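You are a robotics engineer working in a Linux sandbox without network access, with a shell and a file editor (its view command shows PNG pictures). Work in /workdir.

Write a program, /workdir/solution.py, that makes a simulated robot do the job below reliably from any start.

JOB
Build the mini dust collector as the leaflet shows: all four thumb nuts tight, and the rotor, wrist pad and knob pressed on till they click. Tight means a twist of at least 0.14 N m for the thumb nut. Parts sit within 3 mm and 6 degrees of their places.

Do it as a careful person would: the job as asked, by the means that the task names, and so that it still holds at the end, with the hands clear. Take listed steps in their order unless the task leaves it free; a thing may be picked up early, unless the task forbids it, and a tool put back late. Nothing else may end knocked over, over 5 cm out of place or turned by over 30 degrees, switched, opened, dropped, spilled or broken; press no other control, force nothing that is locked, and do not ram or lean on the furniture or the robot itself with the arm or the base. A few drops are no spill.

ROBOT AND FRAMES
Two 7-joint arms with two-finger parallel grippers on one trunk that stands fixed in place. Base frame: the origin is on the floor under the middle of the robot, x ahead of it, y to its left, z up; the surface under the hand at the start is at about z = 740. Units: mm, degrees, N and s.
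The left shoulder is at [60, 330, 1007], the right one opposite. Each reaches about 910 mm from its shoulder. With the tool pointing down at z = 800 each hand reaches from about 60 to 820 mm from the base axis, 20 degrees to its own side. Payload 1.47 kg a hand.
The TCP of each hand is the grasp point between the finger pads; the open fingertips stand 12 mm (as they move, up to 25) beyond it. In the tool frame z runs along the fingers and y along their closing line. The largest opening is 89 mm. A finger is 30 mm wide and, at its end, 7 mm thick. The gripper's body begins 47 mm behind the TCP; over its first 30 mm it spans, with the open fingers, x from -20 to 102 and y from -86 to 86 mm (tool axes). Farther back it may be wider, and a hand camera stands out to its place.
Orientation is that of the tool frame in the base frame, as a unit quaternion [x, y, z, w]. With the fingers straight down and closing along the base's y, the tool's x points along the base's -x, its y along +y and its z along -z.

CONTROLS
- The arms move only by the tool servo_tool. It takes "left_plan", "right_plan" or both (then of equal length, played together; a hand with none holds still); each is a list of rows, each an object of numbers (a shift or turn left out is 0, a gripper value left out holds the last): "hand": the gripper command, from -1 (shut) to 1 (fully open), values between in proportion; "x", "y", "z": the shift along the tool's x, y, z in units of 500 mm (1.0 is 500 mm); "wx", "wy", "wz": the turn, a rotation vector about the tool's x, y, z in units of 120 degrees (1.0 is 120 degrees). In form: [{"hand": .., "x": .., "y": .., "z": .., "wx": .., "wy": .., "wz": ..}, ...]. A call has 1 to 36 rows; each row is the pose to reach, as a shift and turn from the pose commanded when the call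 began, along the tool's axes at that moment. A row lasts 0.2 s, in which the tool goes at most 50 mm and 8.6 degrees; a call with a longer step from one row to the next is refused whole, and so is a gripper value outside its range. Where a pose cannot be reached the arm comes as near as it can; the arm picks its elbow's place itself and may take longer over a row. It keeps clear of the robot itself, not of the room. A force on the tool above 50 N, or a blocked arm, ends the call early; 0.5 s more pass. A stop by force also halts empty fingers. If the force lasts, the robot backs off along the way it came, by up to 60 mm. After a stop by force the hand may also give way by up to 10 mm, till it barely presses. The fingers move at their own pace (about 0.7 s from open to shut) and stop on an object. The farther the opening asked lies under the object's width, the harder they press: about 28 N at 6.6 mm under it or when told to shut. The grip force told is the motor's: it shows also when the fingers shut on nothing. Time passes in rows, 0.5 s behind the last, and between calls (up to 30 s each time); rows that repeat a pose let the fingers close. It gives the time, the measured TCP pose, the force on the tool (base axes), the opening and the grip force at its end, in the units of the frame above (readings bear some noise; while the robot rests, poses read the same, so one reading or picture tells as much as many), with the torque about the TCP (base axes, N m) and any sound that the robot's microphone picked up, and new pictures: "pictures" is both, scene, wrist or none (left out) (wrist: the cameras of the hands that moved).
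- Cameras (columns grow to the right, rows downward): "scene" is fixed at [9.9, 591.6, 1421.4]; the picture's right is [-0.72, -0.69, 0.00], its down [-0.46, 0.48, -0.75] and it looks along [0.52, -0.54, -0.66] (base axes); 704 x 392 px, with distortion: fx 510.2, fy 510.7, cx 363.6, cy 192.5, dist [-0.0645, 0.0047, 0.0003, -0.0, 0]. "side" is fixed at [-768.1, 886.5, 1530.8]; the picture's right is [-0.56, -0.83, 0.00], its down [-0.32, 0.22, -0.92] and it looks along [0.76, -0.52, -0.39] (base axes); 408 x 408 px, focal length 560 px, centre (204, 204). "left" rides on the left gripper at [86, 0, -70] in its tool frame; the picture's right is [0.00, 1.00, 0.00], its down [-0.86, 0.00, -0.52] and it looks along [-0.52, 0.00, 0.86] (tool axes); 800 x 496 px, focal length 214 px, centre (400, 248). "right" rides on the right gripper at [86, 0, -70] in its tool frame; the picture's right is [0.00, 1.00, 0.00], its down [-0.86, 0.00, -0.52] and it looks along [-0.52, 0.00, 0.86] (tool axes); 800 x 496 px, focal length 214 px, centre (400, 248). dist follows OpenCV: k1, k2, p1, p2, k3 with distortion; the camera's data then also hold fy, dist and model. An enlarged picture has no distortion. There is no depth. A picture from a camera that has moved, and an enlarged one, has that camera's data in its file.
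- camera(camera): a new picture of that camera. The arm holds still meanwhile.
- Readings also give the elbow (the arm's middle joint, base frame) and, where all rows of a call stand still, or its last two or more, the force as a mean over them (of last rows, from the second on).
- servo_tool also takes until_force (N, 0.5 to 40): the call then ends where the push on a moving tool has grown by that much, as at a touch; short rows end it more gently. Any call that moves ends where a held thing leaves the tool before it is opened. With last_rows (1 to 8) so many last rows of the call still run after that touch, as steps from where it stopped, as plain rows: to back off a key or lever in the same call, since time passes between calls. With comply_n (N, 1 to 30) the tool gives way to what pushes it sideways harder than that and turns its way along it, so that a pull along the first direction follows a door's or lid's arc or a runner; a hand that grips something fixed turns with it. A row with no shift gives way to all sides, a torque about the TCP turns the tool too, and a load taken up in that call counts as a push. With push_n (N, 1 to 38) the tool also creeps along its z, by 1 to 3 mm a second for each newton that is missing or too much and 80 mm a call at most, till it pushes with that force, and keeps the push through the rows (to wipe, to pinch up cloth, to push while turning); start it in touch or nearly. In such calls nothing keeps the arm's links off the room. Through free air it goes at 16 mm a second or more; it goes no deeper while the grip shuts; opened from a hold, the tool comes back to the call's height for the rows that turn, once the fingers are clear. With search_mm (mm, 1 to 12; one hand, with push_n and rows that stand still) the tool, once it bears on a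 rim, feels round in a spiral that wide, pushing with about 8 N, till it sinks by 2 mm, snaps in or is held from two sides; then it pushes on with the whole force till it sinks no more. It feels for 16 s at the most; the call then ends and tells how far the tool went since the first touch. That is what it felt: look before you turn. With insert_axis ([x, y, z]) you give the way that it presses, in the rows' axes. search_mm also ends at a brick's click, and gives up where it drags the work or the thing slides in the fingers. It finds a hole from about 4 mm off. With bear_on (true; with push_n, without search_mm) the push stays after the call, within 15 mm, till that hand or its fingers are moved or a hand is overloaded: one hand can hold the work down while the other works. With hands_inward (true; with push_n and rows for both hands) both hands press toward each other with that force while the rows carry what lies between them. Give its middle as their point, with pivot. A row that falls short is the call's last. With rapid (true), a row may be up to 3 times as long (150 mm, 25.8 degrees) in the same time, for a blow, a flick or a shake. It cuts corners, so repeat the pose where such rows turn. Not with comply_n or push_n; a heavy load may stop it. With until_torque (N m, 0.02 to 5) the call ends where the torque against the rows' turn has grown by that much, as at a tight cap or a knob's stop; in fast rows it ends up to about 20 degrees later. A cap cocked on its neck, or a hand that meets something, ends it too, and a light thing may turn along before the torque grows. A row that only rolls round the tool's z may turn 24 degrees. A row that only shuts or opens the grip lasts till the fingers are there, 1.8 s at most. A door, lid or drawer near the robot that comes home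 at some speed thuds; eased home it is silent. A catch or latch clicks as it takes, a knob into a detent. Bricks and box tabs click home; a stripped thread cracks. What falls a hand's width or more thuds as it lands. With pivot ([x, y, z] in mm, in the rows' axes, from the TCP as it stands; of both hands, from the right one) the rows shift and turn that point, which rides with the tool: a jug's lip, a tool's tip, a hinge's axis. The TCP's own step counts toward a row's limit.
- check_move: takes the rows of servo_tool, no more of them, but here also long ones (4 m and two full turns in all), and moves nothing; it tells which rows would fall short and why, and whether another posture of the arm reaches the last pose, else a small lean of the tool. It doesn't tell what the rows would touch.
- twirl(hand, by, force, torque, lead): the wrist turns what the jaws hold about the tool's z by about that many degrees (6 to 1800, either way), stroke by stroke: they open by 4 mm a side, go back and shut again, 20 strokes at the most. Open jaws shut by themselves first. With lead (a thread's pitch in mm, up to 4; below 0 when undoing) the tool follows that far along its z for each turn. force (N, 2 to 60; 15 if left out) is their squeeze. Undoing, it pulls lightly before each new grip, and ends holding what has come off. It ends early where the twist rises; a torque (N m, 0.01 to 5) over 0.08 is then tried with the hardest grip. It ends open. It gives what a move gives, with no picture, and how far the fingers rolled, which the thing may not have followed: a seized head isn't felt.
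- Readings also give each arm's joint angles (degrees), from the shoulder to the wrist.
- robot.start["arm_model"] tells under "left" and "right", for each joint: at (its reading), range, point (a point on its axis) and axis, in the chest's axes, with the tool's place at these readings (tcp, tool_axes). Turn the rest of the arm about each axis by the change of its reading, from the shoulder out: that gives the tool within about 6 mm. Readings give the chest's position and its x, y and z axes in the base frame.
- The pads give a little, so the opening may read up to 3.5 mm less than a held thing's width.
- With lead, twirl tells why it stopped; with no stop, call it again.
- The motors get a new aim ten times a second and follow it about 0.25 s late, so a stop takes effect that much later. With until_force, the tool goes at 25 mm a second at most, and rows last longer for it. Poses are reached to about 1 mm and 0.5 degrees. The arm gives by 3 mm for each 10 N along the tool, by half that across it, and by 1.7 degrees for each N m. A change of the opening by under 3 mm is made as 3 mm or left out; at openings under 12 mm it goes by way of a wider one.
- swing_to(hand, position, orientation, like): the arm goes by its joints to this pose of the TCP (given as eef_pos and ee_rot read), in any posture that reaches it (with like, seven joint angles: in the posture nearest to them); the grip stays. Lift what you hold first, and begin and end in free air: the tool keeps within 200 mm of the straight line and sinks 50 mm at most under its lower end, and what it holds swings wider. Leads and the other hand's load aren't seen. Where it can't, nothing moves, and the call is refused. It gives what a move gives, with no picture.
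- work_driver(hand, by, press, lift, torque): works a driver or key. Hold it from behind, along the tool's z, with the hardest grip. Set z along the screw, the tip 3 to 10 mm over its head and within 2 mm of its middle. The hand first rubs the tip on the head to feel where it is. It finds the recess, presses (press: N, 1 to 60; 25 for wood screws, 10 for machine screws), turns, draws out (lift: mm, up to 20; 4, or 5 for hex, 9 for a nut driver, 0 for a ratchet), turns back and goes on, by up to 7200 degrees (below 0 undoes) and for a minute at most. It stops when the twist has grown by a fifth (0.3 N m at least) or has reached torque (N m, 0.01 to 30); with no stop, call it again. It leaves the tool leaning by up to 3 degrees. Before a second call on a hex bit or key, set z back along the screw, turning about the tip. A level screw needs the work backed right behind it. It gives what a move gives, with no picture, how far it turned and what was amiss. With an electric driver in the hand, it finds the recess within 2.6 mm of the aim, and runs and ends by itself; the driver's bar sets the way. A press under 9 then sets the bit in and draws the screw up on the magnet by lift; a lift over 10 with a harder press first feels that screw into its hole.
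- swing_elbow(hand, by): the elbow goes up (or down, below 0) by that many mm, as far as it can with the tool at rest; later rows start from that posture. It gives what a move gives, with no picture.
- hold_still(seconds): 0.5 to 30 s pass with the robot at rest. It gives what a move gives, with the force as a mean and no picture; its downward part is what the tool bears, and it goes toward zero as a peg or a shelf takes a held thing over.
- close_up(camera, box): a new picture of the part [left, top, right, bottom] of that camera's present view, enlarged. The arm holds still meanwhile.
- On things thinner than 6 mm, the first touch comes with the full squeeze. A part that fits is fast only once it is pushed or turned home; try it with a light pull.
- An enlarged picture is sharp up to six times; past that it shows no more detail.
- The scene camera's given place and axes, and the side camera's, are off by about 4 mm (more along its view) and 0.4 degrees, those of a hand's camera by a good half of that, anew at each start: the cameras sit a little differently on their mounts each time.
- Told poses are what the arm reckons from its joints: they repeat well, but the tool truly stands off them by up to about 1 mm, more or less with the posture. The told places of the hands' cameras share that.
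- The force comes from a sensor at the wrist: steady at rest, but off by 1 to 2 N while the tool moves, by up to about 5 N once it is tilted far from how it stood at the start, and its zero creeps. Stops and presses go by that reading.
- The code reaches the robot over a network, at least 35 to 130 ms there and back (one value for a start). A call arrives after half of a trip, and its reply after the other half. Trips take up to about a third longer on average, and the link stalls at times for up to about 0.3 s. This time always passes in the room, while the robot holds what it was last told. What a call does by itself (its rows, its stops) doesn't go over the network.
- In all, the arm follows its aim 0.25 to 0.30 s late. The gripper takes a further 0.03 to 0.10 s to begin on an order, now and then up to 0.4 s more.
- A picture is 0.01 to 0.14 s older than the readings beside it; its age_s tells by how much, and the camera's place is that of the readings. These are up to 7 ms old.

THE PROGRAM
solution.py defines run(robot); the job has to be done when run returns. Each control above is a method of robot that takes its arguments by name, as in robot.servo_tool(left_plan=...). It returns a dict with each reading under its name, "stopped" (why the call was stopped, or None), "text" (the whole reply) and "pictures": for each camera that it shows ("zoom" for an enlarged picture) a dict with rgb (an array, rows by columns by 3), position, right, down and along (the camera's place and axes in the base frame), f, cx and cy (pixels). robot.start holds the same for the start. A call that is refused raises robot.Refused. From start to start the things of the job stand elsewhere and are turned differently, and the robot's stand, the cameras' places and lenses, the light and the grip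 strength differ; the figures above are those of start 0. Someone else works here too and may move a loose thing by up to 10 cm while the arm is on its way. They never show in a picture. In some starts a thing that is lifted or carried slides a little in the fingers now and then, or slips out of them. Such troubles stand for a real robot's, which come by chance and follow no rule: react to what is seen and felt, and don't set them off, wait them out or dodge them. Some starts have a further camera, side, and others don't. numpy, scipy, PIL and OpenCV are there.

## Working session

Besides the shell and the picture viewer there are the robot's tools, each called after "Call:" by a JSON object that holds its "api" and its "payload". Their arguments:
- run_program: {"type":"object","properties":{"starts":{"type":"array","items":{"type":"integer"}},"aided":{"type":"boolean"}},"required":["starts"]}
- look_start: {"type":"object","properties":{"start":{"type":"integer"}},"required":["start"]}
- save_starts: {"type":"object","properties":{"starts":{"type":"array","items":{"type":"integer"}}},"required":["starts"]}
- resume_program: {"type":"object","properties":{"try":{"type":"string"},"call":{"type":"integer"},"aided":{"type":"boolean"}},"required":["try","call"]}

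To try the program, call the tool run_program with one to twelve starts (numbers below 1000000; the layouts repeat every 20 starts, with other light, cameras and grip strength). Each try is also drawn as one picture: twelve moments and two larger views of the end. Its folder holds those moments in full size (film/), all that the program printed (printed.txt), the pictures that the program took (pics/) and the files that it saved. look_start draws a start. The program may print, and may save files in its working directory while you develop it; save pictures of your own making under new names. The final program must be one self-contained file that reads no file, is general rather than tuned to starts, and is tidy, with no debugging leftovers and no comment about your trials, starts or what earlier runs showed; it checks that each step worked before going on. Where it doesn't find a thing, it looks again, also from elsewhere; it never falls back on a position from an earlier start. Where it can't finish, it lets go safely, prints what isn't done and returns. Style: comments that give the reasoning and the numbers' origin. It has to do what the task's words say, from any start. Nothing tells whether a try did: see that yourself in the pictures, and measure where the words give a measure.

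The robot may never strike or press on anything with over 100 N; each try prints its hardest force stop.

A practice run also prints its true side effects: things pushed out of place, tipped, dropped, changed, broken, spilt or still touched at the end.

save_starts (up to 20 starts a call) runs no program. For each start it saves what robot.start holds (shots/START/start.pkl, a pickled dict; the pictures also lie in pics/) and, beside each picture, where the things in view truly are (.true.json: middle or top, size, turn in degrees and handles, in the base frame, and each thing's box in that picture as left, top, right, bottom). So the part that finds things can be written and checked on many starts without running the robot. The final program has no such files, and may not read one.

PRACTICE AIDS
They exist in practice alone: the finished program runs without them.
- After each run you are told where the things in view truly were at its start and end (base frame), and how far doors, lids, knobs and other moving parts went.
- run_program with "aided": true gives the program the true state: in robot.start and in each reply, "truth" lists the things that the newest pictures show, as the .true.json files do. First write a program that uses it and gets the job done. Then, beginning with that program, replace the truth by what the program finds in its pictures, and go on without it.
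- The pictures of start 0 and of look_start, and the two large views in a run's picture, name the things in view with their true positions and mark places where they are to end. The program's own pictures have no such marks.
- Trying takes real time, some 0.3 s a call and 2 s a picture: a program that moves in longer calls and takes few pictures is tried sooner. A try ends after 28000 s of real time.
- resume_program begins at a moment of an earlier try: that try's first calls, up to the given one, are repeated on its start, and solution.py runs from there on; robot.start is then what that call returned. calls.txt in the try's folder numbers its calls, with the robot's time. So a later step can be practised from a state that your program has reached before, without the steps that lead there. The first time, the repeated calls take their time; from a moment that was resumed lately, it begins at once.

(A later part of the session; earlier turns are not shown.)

Call:
{"api": "run_program", "payload": {"starts": [100,102,103,105,107,108,109,112,113,114,116,117], "aided": true}}

```text
start 100: the program ran to its end; ended at 11 s after 8 calls; force stops 0; side effects: none; picture: runs/009_start100/film.png
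truly, at the start (base frame, mm): collector base middle [613.0, 6.0, 767.0], turned -80.0 degrees; rubber damper middle [444.0, 369.0, 752.0], turned 126.0 degrees; rubber damper middle [478.0, 325.0, 752.0], turned 125.0 degrees; rubber damper middle [502.0, 359.0, 752.0], turned -90.0 degrees; rubber damper middle [425.0, 333.0, 746.0], turned 169.0 degrees; fan frame middle [635.0, 195.0, 756.0], turned -87.0 degrees; collector cover middle [585.0, -168.0, 780.0], turned -90.0 degrees; pleated filter middle [441.0, -397.0, 752.0], turned 5.0 degrees; grille middle [667.0, -397.0, 754.0], turned 122.0 degrees; thumb nut middle [546.0, 359.0, 754.0], turned -90.0 degrees; thumb nut middle [552.0, 297.0, 754.0], turned 31.0 degrees; thumb nut middle [590.0, 359.0, 754.0], turned -90.0 degrees; thumb nut middle [592.0, 290.0, 754.0], turned -90.0 degrees; fan rotor middle [506.0, 187.0, 760.0], turned -87.0 degrees; wrist pad middle [662.0, 380.0, 754.0], turned -174.0 degrees; speed knob middle [627.0, 335.0, 754.0], turned -90.0 degrees
truly, at the end (base frame, mm): collector base middle [613.0, 6.0, 767.0], turned -80.0 degrees; rubber damper middle [444.0, 369.0, 752.0], turned 126.0 degrees; rubber damper middle [478.0, 325.0, 752.0], turned 125.0 degrees; rubber damper middle [502.0, 359.0, 752.0], turned -90.0 degrees; rubber damper middle [425.0, 333.0, 746.0], turned 169.0 degrees; fan frame middle [635.0, 195.0, 756.0], turned -87.0 degrees; collector cover middle [585.0, -168.0, 780.0], turned -90.0 degrees; pleated filter middle [441.0, -397.0, 752.0], turned 5.0 degrees; grille middle [667.0, -397.0, 754.0], turned 122.0 degrees; thumb nut middle [546.0, 359.0, 754.0], turned -90.0 degrees; thumb nut middle [552.0, 297.0, 754.0], turned 31.0 degrees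; thumb nut middle [590.0, 359.0, 754.0], turned -90.0 degrees; thumb nut middle [592.0, 290.0, 754.0], turned -90.0 degrees; fan rotor middle [506.0, 187.0, 760.0], turned -87.0 degrees; wrist pad middle [662.0, 380.0, 754.0], turned -174.0 degrees; speed knob middle [627.0, 335.0, 754.0], turned -90.0 degrees
) or _main)(Spy(robot))
         ~~~~~~~~~~~~~~~~~~~~~~~~~~~~~~~~~~~^^^^^^^^^^^^
  File "solution.py", line 823, in explore
    for m in(a,b): travel(sc,m,park(m)); say('cal',m.calibrate())
                   ~~~~~~^^^^^^^^^^^^^^
  File "solution.py", line 741, in travel
    arm.follow(rows[1:] + [goal], gap)
    ~~~~~~~~~~^^^^^^^^^^^^^^^^^^^^^^^^
  File "solution.py", line 598, in follow
    raise Trouble(f"the {self.side} arm was stopped: {stopped}")
<run_path>.Trouble: the right arm was stopped: stopped in row 17 (right hand): the arm was blocked; the commanded pose is now the measured one

start 102: the program ran to its end; ended at 28 s after 21 calls; force stops 0; side effects: none; picture: runs/009_start102/film.png
truly, at the start (base frame, mm): collector base middle [642.0, -137.0, 767.0], turned -92.0 degrees; rubber damper middle [502.0, 189.0, 752.0], turned -180.0 degrees; rubber damper middle [550.0, 246.0, 749.0], turned -75.0 degrees; rubber damper middle [552.0, 209.0, 752.0], turned -90.0 degrees; rubber damper middle [552.0, 161.0, 752.0], turned -90.0 degrees; fan frame middle [670.0, 39.0, 756.0], turned -86.0 degrees; collector cover middle [560.0, -316.0, 780.0], turned -98.0 degrees; pleated filter middle [491.0, -569.0, 752.0], turned 57.0 degrees; grille middle [690.0, -567.0, 753.0], turned -134.0 degrees; thumb nut middle [596.0, 209.0, 754.0], turned -90.0 degrees; thumb nut middle [596.0, 161.0, 754.0], turned -90.0 degrees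; thumb nut middle [640.0, 209.0, 754.0], turned -90.0 degrees; thumb nut middle [640.0, 161.0, 754.0], turned -90.0 degrees; fan rotor middle [541.0, 31.0, 760.0], turned -86.0 degrees; wrist pad middle [714.0, 185.0, 754.0], turned -90.0 degrees; speed knob middle [677.0, 185.0, 754.0], turned -90.0 degrees
truly, at the end (base frame, mm): collector base middle [642.0, -137.0, 767.0], turned -92.0 degrees; rubber damper middle [502.0, 189.0, 752.0], turned -180.0 degrees; rubber damper middle [550.0, 246.0, 749.0], turned -75.0 degrees; rubber damper middle [552.0, 209.0, 752.0], turned -90.0 degrees; rubber damper middle [552.0, 161.0, 752.0], turned -90.0 degrees; fan frame middle [670.0, 39.0, 756.0], turned -86.0 degrees; collector cover middle [560.0, -316.0, 780.0], turned -98.0 degrees; pleated filter middle [491.0, -569.0, 752.0], turned 57.0 degrees; grille middle [690.0, -567.0, 753.0], turned -134.0 degrees; thumb nut middle [596.0, 209.0, 754.0], turned -90.0 degrees; thumb nut middle [596.0, 161.0, 754.0], turned -90.0 degrees; thumb nut middle [640.0, 209.0, 754.0], turned -90.0 degrees; thumb nut middle [640.0, 161.0, 754.0], turned -90.0 degrees; fan rotor middle [541.0, 31.0, 760.0], turned -86.0 degrees; wrist pad middle [714.0, 185.0, 754.0], turned -90.0 degrees; speed knob middle [677.0, 185.0, 754.0], turned -90.0 degrees
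ution.py", line 808, in run
    try: (globals().get('explore') or _main)(Spy(robot))
         ~~~~~~~~~~~~~~~~~~~~~~~~~~~~~~~~~~~^^^^^^^^^^^^
  File "solution.py", line 831, in explore
    for p in ps: travel(sc,m,p); say('SCAN',t.kind,*t.middle,round(cost,2)); m.look(t.middle,r)
                 ~~~~~~^^^^^^^^
  File "solution.py", line 741, in travel
    arm.follow(rows[1:] + [goal], gap)
    ~~~~~~~~~~^^^^^^^^^^^^^^^^^^^^^^^^
  File "solution.py", line 598, in follow
    raise Trouble(f"the {self.side} arm was stopped: {stopped}")
<run_path>.Trouble: the left arm was stopped: it fell short

start 103: the program ran to its end; ended at 26 s after 21 calls; force stops 0; side effects: none; picture: runs/009_start103/film.png
truly, at the start (base frame, mm): collector base middle [597.0, -134.0, 767.0], turned -93.0 degrees; rubber damper middle [440.0, 144.0, 752.0], turned -139.0 degrees; rubber damper middle [454.0, 178.0, 752.0], turned 12.0 degrees; rubber damper middle [481.0, 250.0, 746.0], turned -149.0 degrees; rubber damper middle [432.0, 248.0, 747.0], turned -146.0 degrees; fan frame middle [570.0, 57.0, 756.0], turned -9.0 degrees; collector cover middle [602.0, -304.0, 780.0], turned 89.0 degrees; pleated filter middle [487.0, -563.0, 752.0], turned 129.0 degrees; grille middle [622.0, -463.0, 754.0], turned 102.0 degrees; thumb nut middle [546.0, 209.0, 754.0], turned -90.0 degrees; thumb nut middle [546.0, 161.0, 754.0], turned -90.0 degrees; thumb nut middle [590.0, 209.0, 754.0], turned -90.0 degrees; thumb nut middle [590.0, 161.0, 754.0], turned -90.0 degrees; fan rotor middle [456.0, 41.0, 760.0], turned -93.0 degrees; wrist pad middle [690.0, 219.0, 754.0], turned 163.0 degrees; speed knob middle [574.0, 251.0, 751.0], turned 2.0 degrees
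truly, at the end (base frame, mm): collector base middle [597.0, -134.0, 767.0], turned -93.0 degrees; rubber damper middle [440.0, 144.0, 752.0], turned -139.0 degrees; rubber damper middle [454.0, 178.0, 752.0], turned 12.0 degrees; rubber damper middle [481.0, 250.0, 746.0], turned -149.0 degrees; rubber damper middle [432.0, 248.0, 747.0], turned -146.0 degrees; fan frame middle [570.0, 57.0, 756.0], turned -9.0 degrees; collector cover middle [602.0, -304.0, 780.0], turned 89.0 degrees; pleated filter middle [487.0, -563.0, 752.0], turned 129.0 degrees; grille middle [622.0, -463.0, 754.0], turned 102.0 degrees; thumb nut middle [546.0, 209.0, 754.0], turned -90.0 degrees; thumb nut middle [546.0, 161.0, 754.0], turned -90.0 degrees; thumb nut middle [590.0, 209.0, 754.0], turned -90.0 degrees; thumb nut middle [590.0, 161.0, 754.0], turned -90.0 degrees; fan rotor middle [456.0, 41.0, 760.0], turned -93.0 degrees; wrist pad middle [690.0, 219.0, 754.0], turned 163.0 degrees; speed knob middle [574.0, 251.0, 751.0], turned 2.0 degrees
ution.py", line 808, in run
    try: (globals().get('explore') or _main)(Spy(robot))
         ~~~~~~~~~~~~~~~~~~~~~~~~~~~~~~~~~~~^^^^^^^^^^^^
  File "solution.py", line 831, in explore
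    for p in ps: travel(sc,m,p); say('SCAN',t.kind,*t.middle,round(cost,2)); m.look(t.middle,r)
                 ~~~~~~^^^^^^^^
  File "solution.py", line 741, in travel
    arm.follow(rows[1:] + [goal], gap)
    ~~~~~~~~~~^^^^^^^^^^^^^^^^^^^^^^^^
  File "solution.py", line 598, in follow
    raise Trouble(f"the {self.side} arm was stopped: {stopped}")
<run_path>.Trouble: the left arm was stopped: it fell short

start 105: the program ran to its end; ended at 26 s after 21 calls; force stops 0; side effects: none; picture: runs/009_start105/film.png
truly, at the start (base frame, mm): collector base middle [542.0, -45.0, 767.0], turned -88.0 degrees; rubber damper middle [457.0, 347.0, 749.0], turned 1.0 degrees; rubber damper middle [444.0, 260.0, 752.0], turned -96.0 degrees; rubber damper middle [544.0, 349.0, 746.0], turned 43.0 degrees; rubber damper middle [377.0, 349.0, 746.0], turned 147.0 degrees; fan frame middle [587.0, 107.0, 756.0], turned 159.0 degrees; collector cover middle [527.0, -220.0, 780.0], turned -88.0 degrees; pleated filter middle [409.0, -456.0, 752.0], turned -33.0 degrees; grille middle [624.0, -456.0, 754.0], turned 153.0 degrees; thumb nut middle [496.0, 309.0, 754.0], turned -90.0 degrees; thumb nut middle [496.0, 261.0, 754.0], turned -90.0 degrees; thumb nut middle [540.0, 309.0, 754.0], turned -90.0 degrees; thumb nut middle [540.0, 261.0, 754.0], turned -90.0 degrees; fan rotor middle [432.0, 122.0, 760.0], turned -88.0 degrees; wrist pad middle [614.0, 285.0, 754.0], turned -90.0 degrees; speed knob middle [577.0, 285.0, 754.0], turned -90.0 degrees
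truly, at the end (base frame, mm): collector base middle [542.0, -45.0, 767.0], turned -88.0 degrees; rubber damper middle [457.0, 347.0, 749.0], turned 1.0 degrees; rubber damper middle [444.0, 260.0, 752.0], turned -96.0 degrees; rubber damper middle [544.0, 349.0, 746.0], turned 43.0 degrees; rubber damper middle [377.0, 349.0, 746.0], turned 147.0 degrees; fan frame middle [587.0, 107.0, 756.0], turned 159.0 degrees; collector cover middle [527.0, -220.0, 780.0], turned -88.0 degrees; pleated filter middle [409.0, -456.0, 752.0], turned -33.0 degrees; grille middle [624.0, -456.0, 754.0], turned 153.0 degrees; thumb nut middle [496.0, 309.0, 754.0], turned -90.0 degrees; thumb nut middle [496.0, 261.0, 754.0], turned -90.0 degrees; thumb nut middle [540.0, 309.0, 754.0], turned -90.0 degrees; thumb nut middle [540.0, 261.0, 754.0], turned -90.0 degrees; fan rotor middle [432.0, 122.0, 760.0], turned -88.0 degrees; wrist pad middle [614.0, 285.0, 754.0], turned -90.0 degrees; speed knob middle [577.0, 285.0, 754.0], turned -90.0 degrees
ution.py", line 808, in run
    try: (globals().get('explore') or _main)(Spy(robot))
         ~~~~~~~~~~~~~~~~~~~~~~~~~~~~~~~~~~~^^^^^^^^^^^^
  File "solution.py", line 831, in explore
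    for p in ps: travel(sc,m,p); say('SCAN',t.kind,*t.middle,round(cost,2)); m.look(t.middle,r)
                 ~~~~~~^^^^^^^^
  File "solution.py", line 741, in travel
    arm.follow(rows[1:] + [goal], gap)
    ~~~~~~~~~~^^^^^^^^^^^^^^^^^^^^^^^^
  File "solution.py", line 598, in follow
    raise Trouble(f"the {self.side} arm was stopped: {stopped}")
<run_path>.Trouble: the left arm was stopped: it fell short

start 107: the program ran to its end; ended at 27 s after 21 calls; force stops 0; side effects: none; picture: runs/009_start107/film.png
truly, at the start (base frame, mm): collector base middle [551.0, -109.0, 767.0], turned -89.0 degrees; rubber damper middle [438.0, 171.0, 749.0], turned -83.0 degrees; rubber damper middle [450.0, 284.0, 752.0], turned 126.0 degrees; rubber damper middle [435.0, 243.0, 752.0], turned -55.0 degrees; rubber damper middle [541.0, 172.0, 746.0], turned 50.0 degrees; fan frame middle [596.0, 43.0, 756.0], turned -82.0 degrees; collector cover middle [509.0, -276.0, 780.0], turned -83.0 degrees; pleated filter middle [435.0, -448.0, 752.0], turned -91.0 degrees; grille middle [613.0, -499.0, 754.0], turned 125.0 degrees; thumb nut middle [496.0, 259.0, 754.0], turned -90.0 degrees; thumb nut middle [496.0, 211.0, 754.0], turned -90.0 degrees; thumb nut middle [540.0, 259.0, 754.0], turned -90.0 degrees; thumb nut middle [540.0, 211.0, 754.0], turned -90.0 degrees; fan rotor middle [434.0, 65.0, 760.0], turned -85.0 degrees; wrist pad middle [583.0, 271.0, 754.0], turned -91.0 degrees; speed knob middle [403.0, 298.0, 752.0], turned 109.0 degrees
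truly, at the end (base frame, mm): collector base middle [551.0, -109.0, 767.0], turned -89.0 degrees; rubber damper middle [438.0, 171.0, 749.0], turned -83.0 degrees; rubber damper middle [450.0, 284.0, 752.0], turned 126.0 degrees; rubber damper middle [435.0, 243.0, 752.0], turned -55.0 degrees; rubber damper middle [541.0, 172.0, 746.0], turned 50.0 degrees; fan frame middle [596.0, 43.0, 756.0], turned -82.0 degrees; collector cover middle [509.0, -276.0, 780.0], turned -83.0 degrees; pleated filter middle [435.0, -448.0, 752.0], turned -91.0 degrees; grille middle [613.0, -499.0, 754.0], turned 125.0 degrees; thumb nut middle [496.0, 259.0, 754.0], turned -90.0 degrees; thumb nut middle [496.0, 211.0, 754.0], turned -90.0 degrees; thumb nut middle [540.0, 259.0, 754.0], turned -90.0 degrees; thumb nut middle [540.0, 211.0, 754.0], turned -90.0 degrees; fan rotor middle [434.0, 65.0, 760.0], turned -85.0 degrees; wrist pad middle [583.0, 271.0, 754.0], turned -91.0 degrees; speed knob middle [403.0, 298.0, 752.0], turned 109.0 degrees
ution.py", line 808, in run
    try: (globals().get('explore') or _main)(Spy(robot))
         ~~~~~~~~~~~~~~~~~~~~~~~~~~~~~~~~~~~^^^^^^^^^^^^
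  File "solution.py", line 831, in explore
    for p in ps: travel(sc,m,p); say('SCAN',t.kind,*t.middle,round(cost,2)); m.look(t.middle,r)
                 ~~~~~~^^^^^^^^
  File "solution.py", line 741, in travel
    arm.follow(rows[1:] + [goal], gap)
    ~~~~~~~~~~^^^^^^^^^^^^^^^^^^^^^^^^
  File "solution.py", line 598, in follow
    raise Trouble(f"the {self.side} arm was stopped: {stopped}")
<run_path>.Trouble: the left arm was stopped: it fell short

start 108: the program ran to its end; ended at 83 s after 76 calls; force stops 0; side effects: none; picture: runs/009_start108/film.png
truly, at the start (base frame, mm): collector base middle [633.0, -85.0, 767.0], turned -98.0 degrees; rubber damper middle [428.0, 299.0, 747.0], turned -142.0 degrees; rubber damper middle [425.0, 216.0, 747.0], turned -90.0 degrees; rubber damper middle [470.0, 228.0, 752.0], turned 149.0 degrees; rubber damper middle [481.0, 185.0, 752.0], turned -104.0 degrees; fan frame middle [642.0, 94.0, 756.0], turned 121.0 degrees; collector cover middle [577.0, -267.0, 780.0], turned -86.0 degrees; pleated filter middle [446.0, -513.0, 752.0], turned -9.0 degrees; grille middle [606.0, -515.0, 754.0], turned -56.0 degrees; thumb nut middle [546.0, 259.0, 754.0], turned -90.0 degrees; thumb nut middle [522.0, 171.0, 749.0], turned 0.0 degrees; thumb nut middle [590.0, 259.0, 754.0], turned -90.0 degrees; thumb nut middle [590.0, 211.0, 754.0], turned -90.0 degrees; fan rotor middle [493.0, 80.0, 760.0], turned -90.0 degrees; wrist pad middle [663.0, 296.0, 753.0], turned 179.0 degrees; speed knob middle [634.0, 191.0, 754.0], turned -23.0 degrees
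truly, at the end (base frame, mm): collector base middle [633.0, -85.0, 767.0], turned -98.0 degrees; rubber damper middle [428.0, 299.0, 747.0], turned -142.0 degrees; rubber damper middle [425.0, 216.0, 747.0], turned -90.0 degrees; rubber damper middle [470.0, 228.0, 752.0], turned 149.0 degrees; rubber damper middle [481.0, 185.0, 752.0], turned -104.0 degrees; fan frame middle [642.0, 94.0, 756.0], turned 121.0 degrees; collector cover middle [577.0, -267.0, 780.0], turned -86.0 degrees; pleated filter middle [446.0, -513.0, 752.0], turned -9.0 degrees; grille middle [606.0, -515.0, 754.0], turned -56.0 degrees; thumb nut middle [546.0, 259.0, 754.0], turned -90.0 degrees; thumb nut middle [522.0, 171.0, 749.0], turned 0.0 degrees; thumb nut middle [590.0, 259.0, 754.0], turned -90.0 degrees; thumb nut middle [590.0, 211.0, 754.0], turned -90.0 degrees; fan rotor middle [493.0, 80.0, 760.0], turned -90.0 degrees; wrist pad middle [663.0, 296.0, 753.0], turned 179.0 degrees; speed knob middle [634.0, 191.0, 754.0], turned -23.0 degrees
tion.py", line 808, in run
    try: (globals().get('explore') or _main)(Spy(robot))
         ~~~~~~~~~~~~~~~~~~~~~~~~~~~~~~~~~~~^^^^^^^^^^^^
  File "solution.py", line 831, in explore
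    for p in ps: travel(sc,m,p); say('SCAN',t.kind,*t.middle,round(cost,2)); m.look(t.middle,r)
                 ~~~~~~^^^^^^^^
  File "solution.py", line 741, in travel
    arm.follow(rows[1:] + [goal], gap)
    ~~~~~~~~~~^^^^^^^^^^^^^^^^^^^^^^^^
  File "solution.py", line 598, in follow
    raise Trouble(f"the {self.side} arm was stopped: {stopped}")
<run_path>.Trouble: the right arm was stopped: it fell short

start 109: the program ran to its end; ended at 28 s after 21 calls; force stops 0; side effects: none; picture: runs/009_start109/film.png
truly, at the start (base frame, mm): collector base middle [626.0, -25.0, 767.0], turned -90.0 degrees; rubber damper middle [496.0, 255.0, 752.0], turned 104.0 degrees; rubber damper middle [633.0, 338.0, 752.0], turned 100.0 degrees; rubber damper middle [477.0, 291.0, 752.0], turned -146.0 degrees; rubber damper middle [479.0, 350.0, 749.0], turned 99.0 degrees; fan frame middle [642.0, 134.0, 756.0], turned -2.0 degrees; collector cover middle [541.0, -210.0, 780.0], turned -89.0 degrees; pleated filter middle [468.0, -451.0, 752.0], turned 3.0 degrees; grille middle [646.0, -409.0, 754.0], turned 20.0 degrees; thumb nut middle [552.0, 312.0, 754.0], turned -90.0 degrees; thumb nut middle [553.0, 264.0, 754.0], turned -90.0 degrees; thumb nut middle [596.0, 312.0, 754.0], turned -90.0 degrees; thumb nut middle [597.0, 264.0, 754.0], turned -90.0 degrees; fan rotor middle [501.0, 130.0, 760.0], turned -89.0 degrees; wrist pad middle [697.0, 335.0, 753.0], turned -76.0 degrees; speed knob middle [634.0, 288.0, 754.0], turned -90.0 degrees
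truly, at the end (base frame, mm): collector base middle [626.0, -25.0, 767.0], turned -90.0 degrees; rubber damper middle [496.0, 255.0, 752.0], turned 104.0 degrees; rubber damper middle [633.0, 338.0, 752.0], turned 100.0 degrees; rubber damper middle [477.0, 291.0, 752.0], turned -146.0 degrees; rubber damper middle [479.0, 350.0, 749.0], turned 99.0 degrees; fan frame middle [642.0, 134.0, 756.0], turned -2.0 degrees; collector cover middle [541.0, -210.0, 780.0], turned -89.0 degrees; pleated filter middle [468.0, -451.0, 752.0], turned 3.0 degrees; grille middle [646.0, -409.0, 754.0], turned 20.0 degrees; thumb nut middle [552.0, 312.0, 754.0], turned -90.0 degrees; thumb nut middle [553.0, 264.0, 754.0], turned -90.0 degrees; thumb nut middle [596.0, 312.0, 754.0], turned -90.0 degrees; thumb nut middle [597.0, 264.0, 754.0], turned -90.0 degrees; fan rotor middle [501.0, 130.0, 760.0], turned -89.0 degrees; wrist pad middle [697.0, 335.0, 753.0], turned -76.0 degrees; speed knob middle [634.0, 288.0, 754.0], turned -90.0 degrees
ution.py", line 808, in run
    try: (globals().get('explore') or _main)(Spy(robot))
         ~~~~~~~~~~~~~~~~~~~~~~~~~~~~~~~~~~~^^^^^^^^^^^^
  File "solution.py", line 831, in explore
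    for p in ps: travel(sc,m,p); say('SCAN',t.kind,*t.middle,round(cost,2)); m.look(t.middle,r)
                 ~~~~~~^^^^^^^^
  File "solution.py", line 741, in travel
    arm.follow(rows[1:] + [goal], gap)
    ~~~~~~~~~~^^^^^^^^^^^^^^^^^^^^^^^^
  File "solution.py", line 598, in follow
    raise Trouble(f"the {self.side} arm was stopped: {stopped}")
<run_path>.Trouble: the left arm was stopped: it fell short

start 112: the program ran to its end; ended at 84 s after 76 calls; force stops 0; side effects: none; picture: runs/009_start112/film.png
truly, at the start (base frame, mm): collector base middle [619.0, -90.0, 767.0], turned -91.0 degrees; rubber damper middle [547.0, 310.0, 747.0], turned 176.0 degrees; rubber damper middle [480.0, 294.0, 752.0], turned 12.0 degrees; rubber damper middle [407.0, 207.0, 746.0], turned 149.0 degrees; rubber damper middle [446.0, 179.0, 747.0], turned -6.0 degrees; fan frame middle [610.0, 129.0, 756.0], turned 92.0 degrees; collector cover middle [583.0, -261.0, 780.0], turned -95.0 degrees; pleated filter middle [438.0, -441.0, 752.0], turned -81.0 degrees; grille middle [615.0, -454.0, 754.0], turned 57.0 degrees; thumb nut middle [547.0, 266.0, 754.0], turned -92.0 degrees; thumb nut middle [527.0, 194.0, 754.0], turned 117.0 degrees; thumb nut middle [591.0, 264.0, 754.0], turned -92.0 degrees; thumb nut middle [569.0, 229.0, 754.0], turned 78.0 degrees; fan rotor middle [493.0, 80.0, 760.0], turned -90.0 degrees; wrist pad middle [664.0, 237.0, 754.0], turned -92.0 degrees; speed knob middle [612.0, 210.0, 754.0], turned -1.0 degrees
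truly, at the end (base frame, mm): collector base middle [619.0, -90.0, 767.0], turned -91.0 degrees; rubber damper middle [547.0, 310.0, 747.0], turned 176.0 degrees; rubber damper middle [480.0, 294.0, 752.0], turned 12.0 degrees; rubber damper middle [407.0, 207.0, 746.0], turned 149.0 degrees; rubber damper middle [446.0, 179.0, 747.0], turned -6.0 degrees; fan frame middle [610.0, 129.0, 756.0], turned 92.0 degrees; collector cover middle [583.0, -261.0, 780.0], turned -95.0 degrees; pleated filter middle [438.0, -441.0, 752.0], turned -81.0 degrees; grille middle [615.0, -454.0, 754.0], turned 57.0 degrees; thumb nut middle [547.0, 266.0, 754.0], turned -92.0 degrees; thumb nut middle [527.0, 194.0, 754.0], turned 117.0 degrees; thumb nut middle [591.0, 264.0, 754.0], turned -92.0 degrees; thumb nut middle [569.0, 229.0, 754.0], turned 78.0 degrees; fan rotor middle [493.0, 80.0, 760.0], turned -90.0 degrees; wrist pad middle [664.0, 237.0, 754.0], turned -92.0 degrees; speed knob middle [612.0, 210.0, 754.0], turned -1.0 degrees
tion.py", line 808, in run
    try: (globals().get('explore') or _main)(Spy(robot))
         ~~~~~~~~~~~~~~~~~~~~~~~~~~~~~~~~~~~^^^^^^^^^^^^
  File "solution.py", line 831, in explore
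    for p in ps: travel(sc,m,p); say('SCAN',t.kind,*t.middle,round(cost,2)); m.look(t.middle,r)
                 ~~~~~~^^^^^^^^
  File "solution.py", line 741, in travel
    arm.follow(rows[1:] + [goal], gap)
    ~~~~~~~~~~^^^^^^^^^^^^^^^^^^^^^^^^
  File "solution.py", line 598, in follow
    raise Trouble(f"the {self.side} arm was stopped: {stopped}")
<run_path>.Trouble: the right arm was stopped: it fell short

start 113: the program ran to its end; ended at 11 s after 8 calls; force stops 0; side effects: none; picture: runs/009_start113/film.png
truly, at the start (base frame, mm): collector base middle [665.0, 26.0, 767.0], turned -88.0 degrees; rubber damper middle [493.0, 284.0, 752.0], turned 101.0 degrees; rubber damper middle [492.0, 328.0, 752.0], turned -8.0 degrees; rubber damper middle [503.0, 387.0, 752.0], turned 43.0 degrees; rubber damper middle [714.0, 333.0, 752.0], turned 144.0 degrees; fan frame middle [683.0, 189.0, 756.0], turned -88.0 degrees; collector cover middle [635.0, -168.0, 780.0], turned -90.0 degrees; pleated filter middle [533.0, -402.0, 752.0], turned -169.0 degrees; grille middle [729.0, -415.0, 754.0], turned -170.0 degrees; thumb nut middle [596.0, 346.0, 754.0], turned 15.0 degrees; thumb nut middle [594.0, 300.0, 754.0], turned -178.0 degrees; thumb nut middle [640.0, 386.0, 754.0], turned -39.0 degrees; thumb nut middle [640.0, 311.0, 754.0], turned -90.0 degrees; fan rotor middle [554.0, 184.0, 760.0], turned -88.0 degrees; wrist pad middle [713.0, 394.0, 754.0], turned -27.0 degrees; speed knob middle [677.0, 335.0, 754.0], turned -90.0 degrees
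truly, at the end (base frame, mm): collector base middle [665.0, 26.0, 767.0], turned -88.0 degrees; rubber damper middle [493.0, 284.0, 752.0], turned 101.0 degrees; rubber damper middle [492.0, 328.0, 752.0], turned -8.0 degrees; rubber damper middle [503.0, 387.0, 752.0], turned 43.0 degrees; rubber damper middle [714.0, 333.0, 752.0], turned 144.0 degrees; fan frame middle [683.0, 189.0, 756.0], turned -88.0 degrees; collector cover middle [635.0, -168.0, 780.0], turned -90.0 degrees; pleated filter middle [533.0, -402.0, 752.0], turned -169.0 degrees; grille middle [729.0, -415.0, 754.0], turned -170.0 degrees; thumb nut middle [596.0, 346.0, 754.0], turned 15.0 degrees; thumb nut middle [594.0, 300.0, 754.0], turned -178.0 degrees; thumb nut middle [640.0, 386.0, 754.0], turned -39.0 degrees; thumb nut middle [640.0, 311.0, 754.0], turned -90.0 degrees; fan rotor middle [554.0, 184.0, 760.0], turned -88.0 degrees; wrist pad middle [713.0, 394.0, 754.0], turned -27.0 degrees; speed knob middle [677.0, 335.0, 754.0], turned -90.0 degrees
) or _main)(Spy(robot))
         ~~~~~~~~~~~~~~~~~~~~~~~~~~~~~~~~~~~^^^^^^^^^^^^
  File "solution.py", line 823, in explore
    for m in(a,b): travel(sc,m,park(m)); say('cal',m.calibrate())
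                   ~~~~~~^^^^^^^^^^^^^^
  File "solution.py", line 741, in travel
    arm.follow(rows[1:] + [goal], gap)
    ~~~~~~~~~~^^^^^^^^^^^^^^^^^^^^^^^^
  File "solution.py", line 598, in follow
    raise Trouble(f"the {self.side} arm was stopped: {stopped}")
<run_path>.Trouble: the right arm was stopped: stopped in row 17 (right hand): the arm was blocked; the commanded pose is now the measured one

start 114: the program ran to its end; ended at 27 s after 21 calls; force stops 0; side effects: none; picture: runs/009_start114/film.png
truly, at the start (base frame, mm): collector base middle [551.0, -53.0, 767.0], turned -86.0 degrees; rubber damper middle [435.0, 231.0, 752.0], turned -5.0 degrees; rubber damper middle [397.0, 254.0, 752.0], turned 118.0 degrees; rubber damper middle [406.0, 354.0, 747.0], turned 2.0 degrees; rubber damper middle [575.0, 321.0, 752.0], turned 144.0 degrees; fan frame middle [579.0, 117.0, 756.0], turned -86.0 degrees; collector cover middle [535.0, -218.0, 780.0], turned -90.0 degrees; pleated filter middle [441.0, -465.0, 752.0], turned -75.0 degrees; grille middle [625.0, -435.0, 754.0], turned 167.0 degrees; thumb nut middle [500.0, 356.0, 751.0], turned 5.0 degrees; thumb nut middle [480.0, 269.0, 754.0], turned 53.0 degrees; thumb nut middle [540.0, 309.0, 754.0], turned -90.0 degrees; thumb nut middle [540.0, 261.0, 754.0], turned -90.0 degrees; fan rotor middle [450.0, 108.0, 760.0], turned -86.0 degrees; wrist pad middle [614.0, 285.0, 754.0], turned -90.0 degrees; speed knob middle [577.0, 285.0, 754.0], turned -90.0 degrees
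truly, at the end (base frame, mm): collector base middle [551.0, -53.0, 767.0], turned -86.0 degrees; rubber damper middle [435.0, 231.0, 752.0], turned -5.0 degrees; rubber damper middle [397.0, 254.0, 752.0], turned 118.0 degrees; rubber damper middle [406.0, 354.0, 747.0], turned 2.0 degrees; rubber damper middle [575.0, 321.0, 752.0], turned 144.0 degrees; fan frame middle [579.0, 117.0, 756.0], turned -86.0 degrees; collector cover middle [535.0, -218.0, 780.0], turned -90.0 degrees; pleated filter middle [441.0, -465.0, 752.0], turned -75.0 degrees; grille middle [625.0, -435.0, 754.0], turned 167.0 degrees; thumb nut middle [500.0, 356.0, 751.0], turned 5.0 degrees; thumb nut middle [480.0, 269.0, 754.0], turned 53.0 degrees; thumb nut middle [540.0, 309.0, 754.0], turned -90.0 degrees; thumb nut middle [540.0, 261.0, 754.0], turned -90.0 degrees; fan rotor middle [450.0, 108.0, 760.0], turned -86.0 degrees; wrist pad middle [614.0, 285.0, 754.0], turned -90.0 degrees; speed knob middle [577.0, 285.0, 754.0], turned -90.0 degrees
ution.py", line 808, in run
    try: (globals().get('explore') or _main)(Spy(robot))
         ~~~~~~~~~~~~~~~~~~~~~~~~~~~~~~~~~~~^^^^^^^^^^^^
  File "solution.py", line 831, in explore
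    for p in ps: travel(sc,m,p); say('SCAN',t.kind,*t.middle,round(cost,2)); m.look(t.middle,r)
                 ~~~~~~^^^^^^^^
  File "solution.py", line 741, in travel
    arm.follow(rows[1:] + [goal], gap)
    ~~~~~~~~~~^^^^^^^^^^^^^^^^^^^^^^^^
  File "solution.py", line 598, in follow
    raise Trouble(f"the {self.side} arm was stopped: {stopped}")
<run_path>.Trouble: the left arm was stopped: it fell short

start 116: the program ran to its end; ended at 26 s after 21 calls; force stops 0; side effects: none; picture: runs/009_start116/film.png
truly, at the start (base frame, mm): collector base middle [649.0, -152.0, 767.0], turned -94.0 degrees; rubber damper middle [587.0, 120.0, 746.0], turned 100.0 degrees; rubber damper middle [455.0, 135.0, 746.0], turned 83.0 degrees; rubber damper middle [512.0, 208.0, 752.0], turned -160.0 degrees; rubber damper middle [552.0, 161.0, 752.0], turned -90.0 degrees; fan frame middle [644.0, 18.0, 756.0], turned -88.0 degrees; collector cover middle [630.0, -327.0, 780.0], turned -91.0 degrees; pleated filter middle [488.0, -567.0, 752.0], turned -91.0 degrees; grille middle [743.0, -564.0, 754.0], turned 161.0 degrees; thumb nut middle [596.0, 209.0, 754.0], turned -90.0 degrees; thumb nut middle [596.0, 161.0, 754.0], turned -90.0 degrees; thumb nut middle [640.0, 209.0, 754.0], turned -90.0 degrees; thumb nut middle [640.0, 161.0, 754.0], turned -90.0 degrees; fan rotor middle [515.0, 14.0, 760.0], turned -88.0 degrees; wrist pad middle [714.0, 185.0, 754.0], turned -90.0 degrees; speed knob middle [677.0, 185.0, 754.0], turned -90.0 degrees
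truly, at the end (base frame, mm): collector base middle [649.0, -152.0, 767.0], turned -94.0 degrees; rubber damper middle [587.0, 120.0, 746.0], turned 100.0 degrees; rubber damper middle [455.0, 135.0, 746.0], turned 83.0 degrees; rubber damper middle [512.0, 208.0, 752.0], turned -160.0 degrees; rubber damper middle [552.0, 161.0, 752.0], turned -90.0 degrees; fan frame middle [644.0, 18.0, 756.0], turned -88.0 degrees; collector cover middle [630.0, -327.0, 780.0], turned -91.0 degrees; pleated filter middle [488.0, -567.0, 752.0], turned -91.0 degrees; grille middle [743.0, -564.0, 754.0], turned 161.0 degrees; thumb nut middle [596.0, 209.0, 754.0], turned -90.0 degrees; thumb nut middle [596.0, 161.0, 754.0], turned -90.0 degrees; thumb nut middle [640.0, 209.0, 754.0], turned -90.0 degrees; thumb nut middle [640.0, 161.0, 754.0], turned -90.0 degrees; fan rotor middle [515.0, 14.0, 760.0], turned -88.0 degrees; wrist pad middle [714.0, 185.0, 754.0], turned -90.0 degrees; speed knob middle [677.0, 185.0, 754.0], turned -90.0 degrees
ution.py", line 808, in run
    try: (globals().get('explore') or _main)(Spy(robot))
         ~~~~~~~~~~~~~~~~~~~~~~~~~~~~~~~~~~~^^^^^^^^^^^^
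  File "solution.py", line 831, in explore
    for p in ps: travel(sc,m,p); say('SCAN',t.kind,*t.middle,round(cost,2)); m.look(t.middle,r)
                 ~~~~~~^^^^^^^^
  File "solution.py", line 741, in travel
    arm.follow(rows[1:] + [goal], gap)
    ~~~~~~~~~~^^^^^^^^^^^^^^^^^^^^^^^^
  File "solution.py", line 598, in follow
    raise Trouble(f"the {self.side} arm was stopped: {stopped}")
<run_path>.Trouble: the left arm was stopped: it fell short

start 117: the program ran to its end; ended at 28 s after 21 calls; force stops 0; side effects: none; picture: runs/009_start117/film.png
truly, at the start (base frame, mm): collector base middle [722.0, -30.0, 767.0], turned -92.0 degrees; rubber damper middle [608.0, 310.0, 752.0], turned -55.0 degrees; rubber damper middle [539.0, 241.0, 752.0], turned -76.0 degrees; rubber damper middle [593.0, 217.0, 747.0], turned -173.0 degrees; rubber damper middle [573.0, 262.0, 752.0], turned 54.0 degrees; fan frame middle [722.0, 130.0, 756.0], turned -90.0 degrees; collector cover middle [670.0, -216.0, 780.0], turned -83.0 degrees; pleated filter middle [559.0, -460.0, 752.0], turned -14.0 degrees; grille middle [734.0, -423.0, 754.0], turned 69.0 degrees; thumb nut middle [646.0, 309.0, 754.0], turned -90.0 degrees; thumb nut middle [646.0, 261.0, 754.0], turned -90.0 degrees; thumb nut middle [682.0, 315.0, 754.0], turned 5.0 degrees; thumb nut middle [690.0, 261.0, 754.0], turned -90.0 degrees; fan rotor middle [593.0, 130.0, 760.0], turned -90.0 degrees; wrist pad middle [777.0, 342.0, 754.0], turned 99.0 degrees; speed knob middle [720.0, 348.0, 752.0], turned 94.0 degrees
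truly, at the end (base frame, mm): collector base middle [722.0, -30.0, 767.0], turned -92.0 degrees; rubber damper middle [608.0, 310.0, 752.0], turned -55.0 degrees; rubber damper middle [539.0, 241.0, 752.0], turned -76.0 degrees; rubber damper middle [593.0, 217.0, 747.0], turned -173.0 degrees; rubber damper middle [573.0, 262.0, 752.0], turned 54.0 degrees; fan frame middle [722.0, 130.0, 756.0], turned -90.0 degrees; collector cover middle [670.0, -216.0, 780.0], turned -83.0 degrees; pleated filter middle [559.0, -460.0, 752.0], turned -14.0 degrees; grille middle [734.0, -423.0, 754.0], turned 69.0 degrees; thumb nut middle [646.0, 309.0, 754.0], turned -90.0 degrees; thumb nut middle [646.0, 261.0, 754.0], turned -90.0 degrees; thumb nut middle [682.0, 315.0, 754.0], turned 5.0 degrees; thumb nut middle [690.0, 261.0, 754.0], turned -90.0 degrees; fan rotor middle [593.0, 130.0, 760.0], turned -90.0 degrees; wrist pad middle [777.0, 342.0, 754.0], turned 99.0 degrees; speed knob middle [720.0, 348.0, 752.0], turned 94.0 degrees
ution.py", line 808, in run
    try: (globals().get('explore') or _main)(Spy(robot))
         ~~~~~~~~~~~~~~~~~~~~~~~~~~~~~~~~~~~^^^^^^^^^^^^
  File "solution.py", line 831, in explore
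    for p in ps: travel(sc,m,p); say('SCAN',t.kind,*t.middle,round(cost,2)); m.look(t.middle,r)
                 ~~~~~~^^^^^^^^
  File "solution.py", line 741, in travel
    arm.follow(rows[1:] + [goal], gap)
    ~~~~~~~~~~^^^^^^^^^^^^^^^^^^^^^^^^
  File "solution.py", line 598, in follow
    raise Trouble(f"the {self.side} arm was stopped: {stopped}")
<run_path>.Trouble: the left arm was stopped: it fell short
```

```bash
cd /workdir && ls -la . src tools
```

```text
.:
total 76
drwxr-xr-x  8 agent agent  4096 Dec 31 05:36 .
drwxr-xr-x 22 root  root   4096 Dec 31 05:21 ..
drwxr-xr-x  2 agent agent  4096 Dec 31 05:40 pics
drwxr-xr-x 31 agent agent  4096 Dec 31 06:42 runs
drwxr-xr-x 22 agent agent  4096 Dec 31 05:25 shots
-rw-r--r--  1 agent agent 38204 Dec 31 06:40 solution.py
drwxr-xr-x  2 agent agent  4096 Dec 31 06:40 src
drwxr-xr-x  3 agent agent  4096 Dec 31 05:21 start0
drwxr-xr-x  2 agent agent  4096 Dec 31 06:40 tools

src:
total 88
drwxr-xr-x 2 agent agent 4096 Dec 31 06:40 .
drwxr-xr-x 8 agent agent 4096 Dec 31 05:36 ..
-rw-r--r-- 1 agent agent  873 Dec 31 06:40 00_head.py
-rw-r--r-- 1 agent agent 1466 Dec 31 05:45 10_geom.py
-rw-r--r-- 1 agent agent 9773 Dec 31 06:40 20_shapes.py
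-rw-r--r-- 1 agent agent 8379 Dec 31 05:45 30_vision.py
-rw-r--r-- 1 agent agent 7192 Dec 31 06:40 40_arm.py
-rw-r--r-- 1 agent agent 2157 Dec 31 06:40 50_scene.py
-rw-r--r-- 1 agent agent 3833 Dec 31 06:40 60_motion.py
-rw-r--r-- 1 agent agent 3120 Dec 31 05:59 dev_log.py
-rw-r--r-- 1 agent agent 1898 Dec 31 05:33 ex1.py
-rw-r--r-- 1 agent agent 4129 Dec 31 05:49 ex2.py
-rw-r--r-- 1 agent agent 6123 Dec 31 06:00 ex3.py
-rw-r--r-- 1 agent agent 1411 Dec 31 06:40 ex4.py
-rw-r--r-- 1 agent agent 3412 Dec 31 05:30 ex_lib.py

tools:
total 112
drwxr-xr-x 2 agent agent  4096 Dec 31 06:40 .
drwxr-xr-x 8 agent agent  4096 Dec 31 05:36 ..
-rw-r--r-- 1 agent agent  3157 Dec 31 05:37 ba.py
-rw-r--r-- 1 agent agent  1460 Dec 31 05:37 ba1.py
-rw-r--r-- 1 agent agent  1979 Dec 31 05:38 ba2.py
-rw-r--r-- 1 agent agent  1597 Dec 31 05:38 ba3.py
-rw-r--r-- 1 agent agent  2220 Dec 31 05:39 ba4.py
-rw-r--r-- 1 agent agent  2842 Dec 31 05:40 ba5.py
-rwxr-xr-x 1 agent agent   141 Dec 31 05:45 build.sh
-rw-r--r-- 1 agent agent   933 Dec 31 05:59 calls.py
-rw-r--r-- 1 agent agent  2701 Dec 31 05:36 dv.py
-rw-r--r-- 1 agent agent  1960 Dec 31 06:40 fake.py
-rw-r--r-- 1 agent agent  1093 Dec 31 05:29 kin.py
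-rw-r--r-- 1 agent agent  1911 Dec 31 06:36 lay.py
-rw-r--r-- 1 agent agent   676 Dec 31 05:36 logm.py
-rw-r--r-- 1 agent agent   710 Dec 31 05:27 mont.py
-rw-r--r-- 1 agent agent 33673 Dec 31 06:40 sol.py
-rw-r--r-- 1 agent agent  2128 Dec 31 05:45 t1.py
-rw-r--r-- 1 agent agent   655 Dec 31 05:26 tab.py
-rw-r--r-- 1 agent agent  2369 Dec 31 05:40 tomo.py
```

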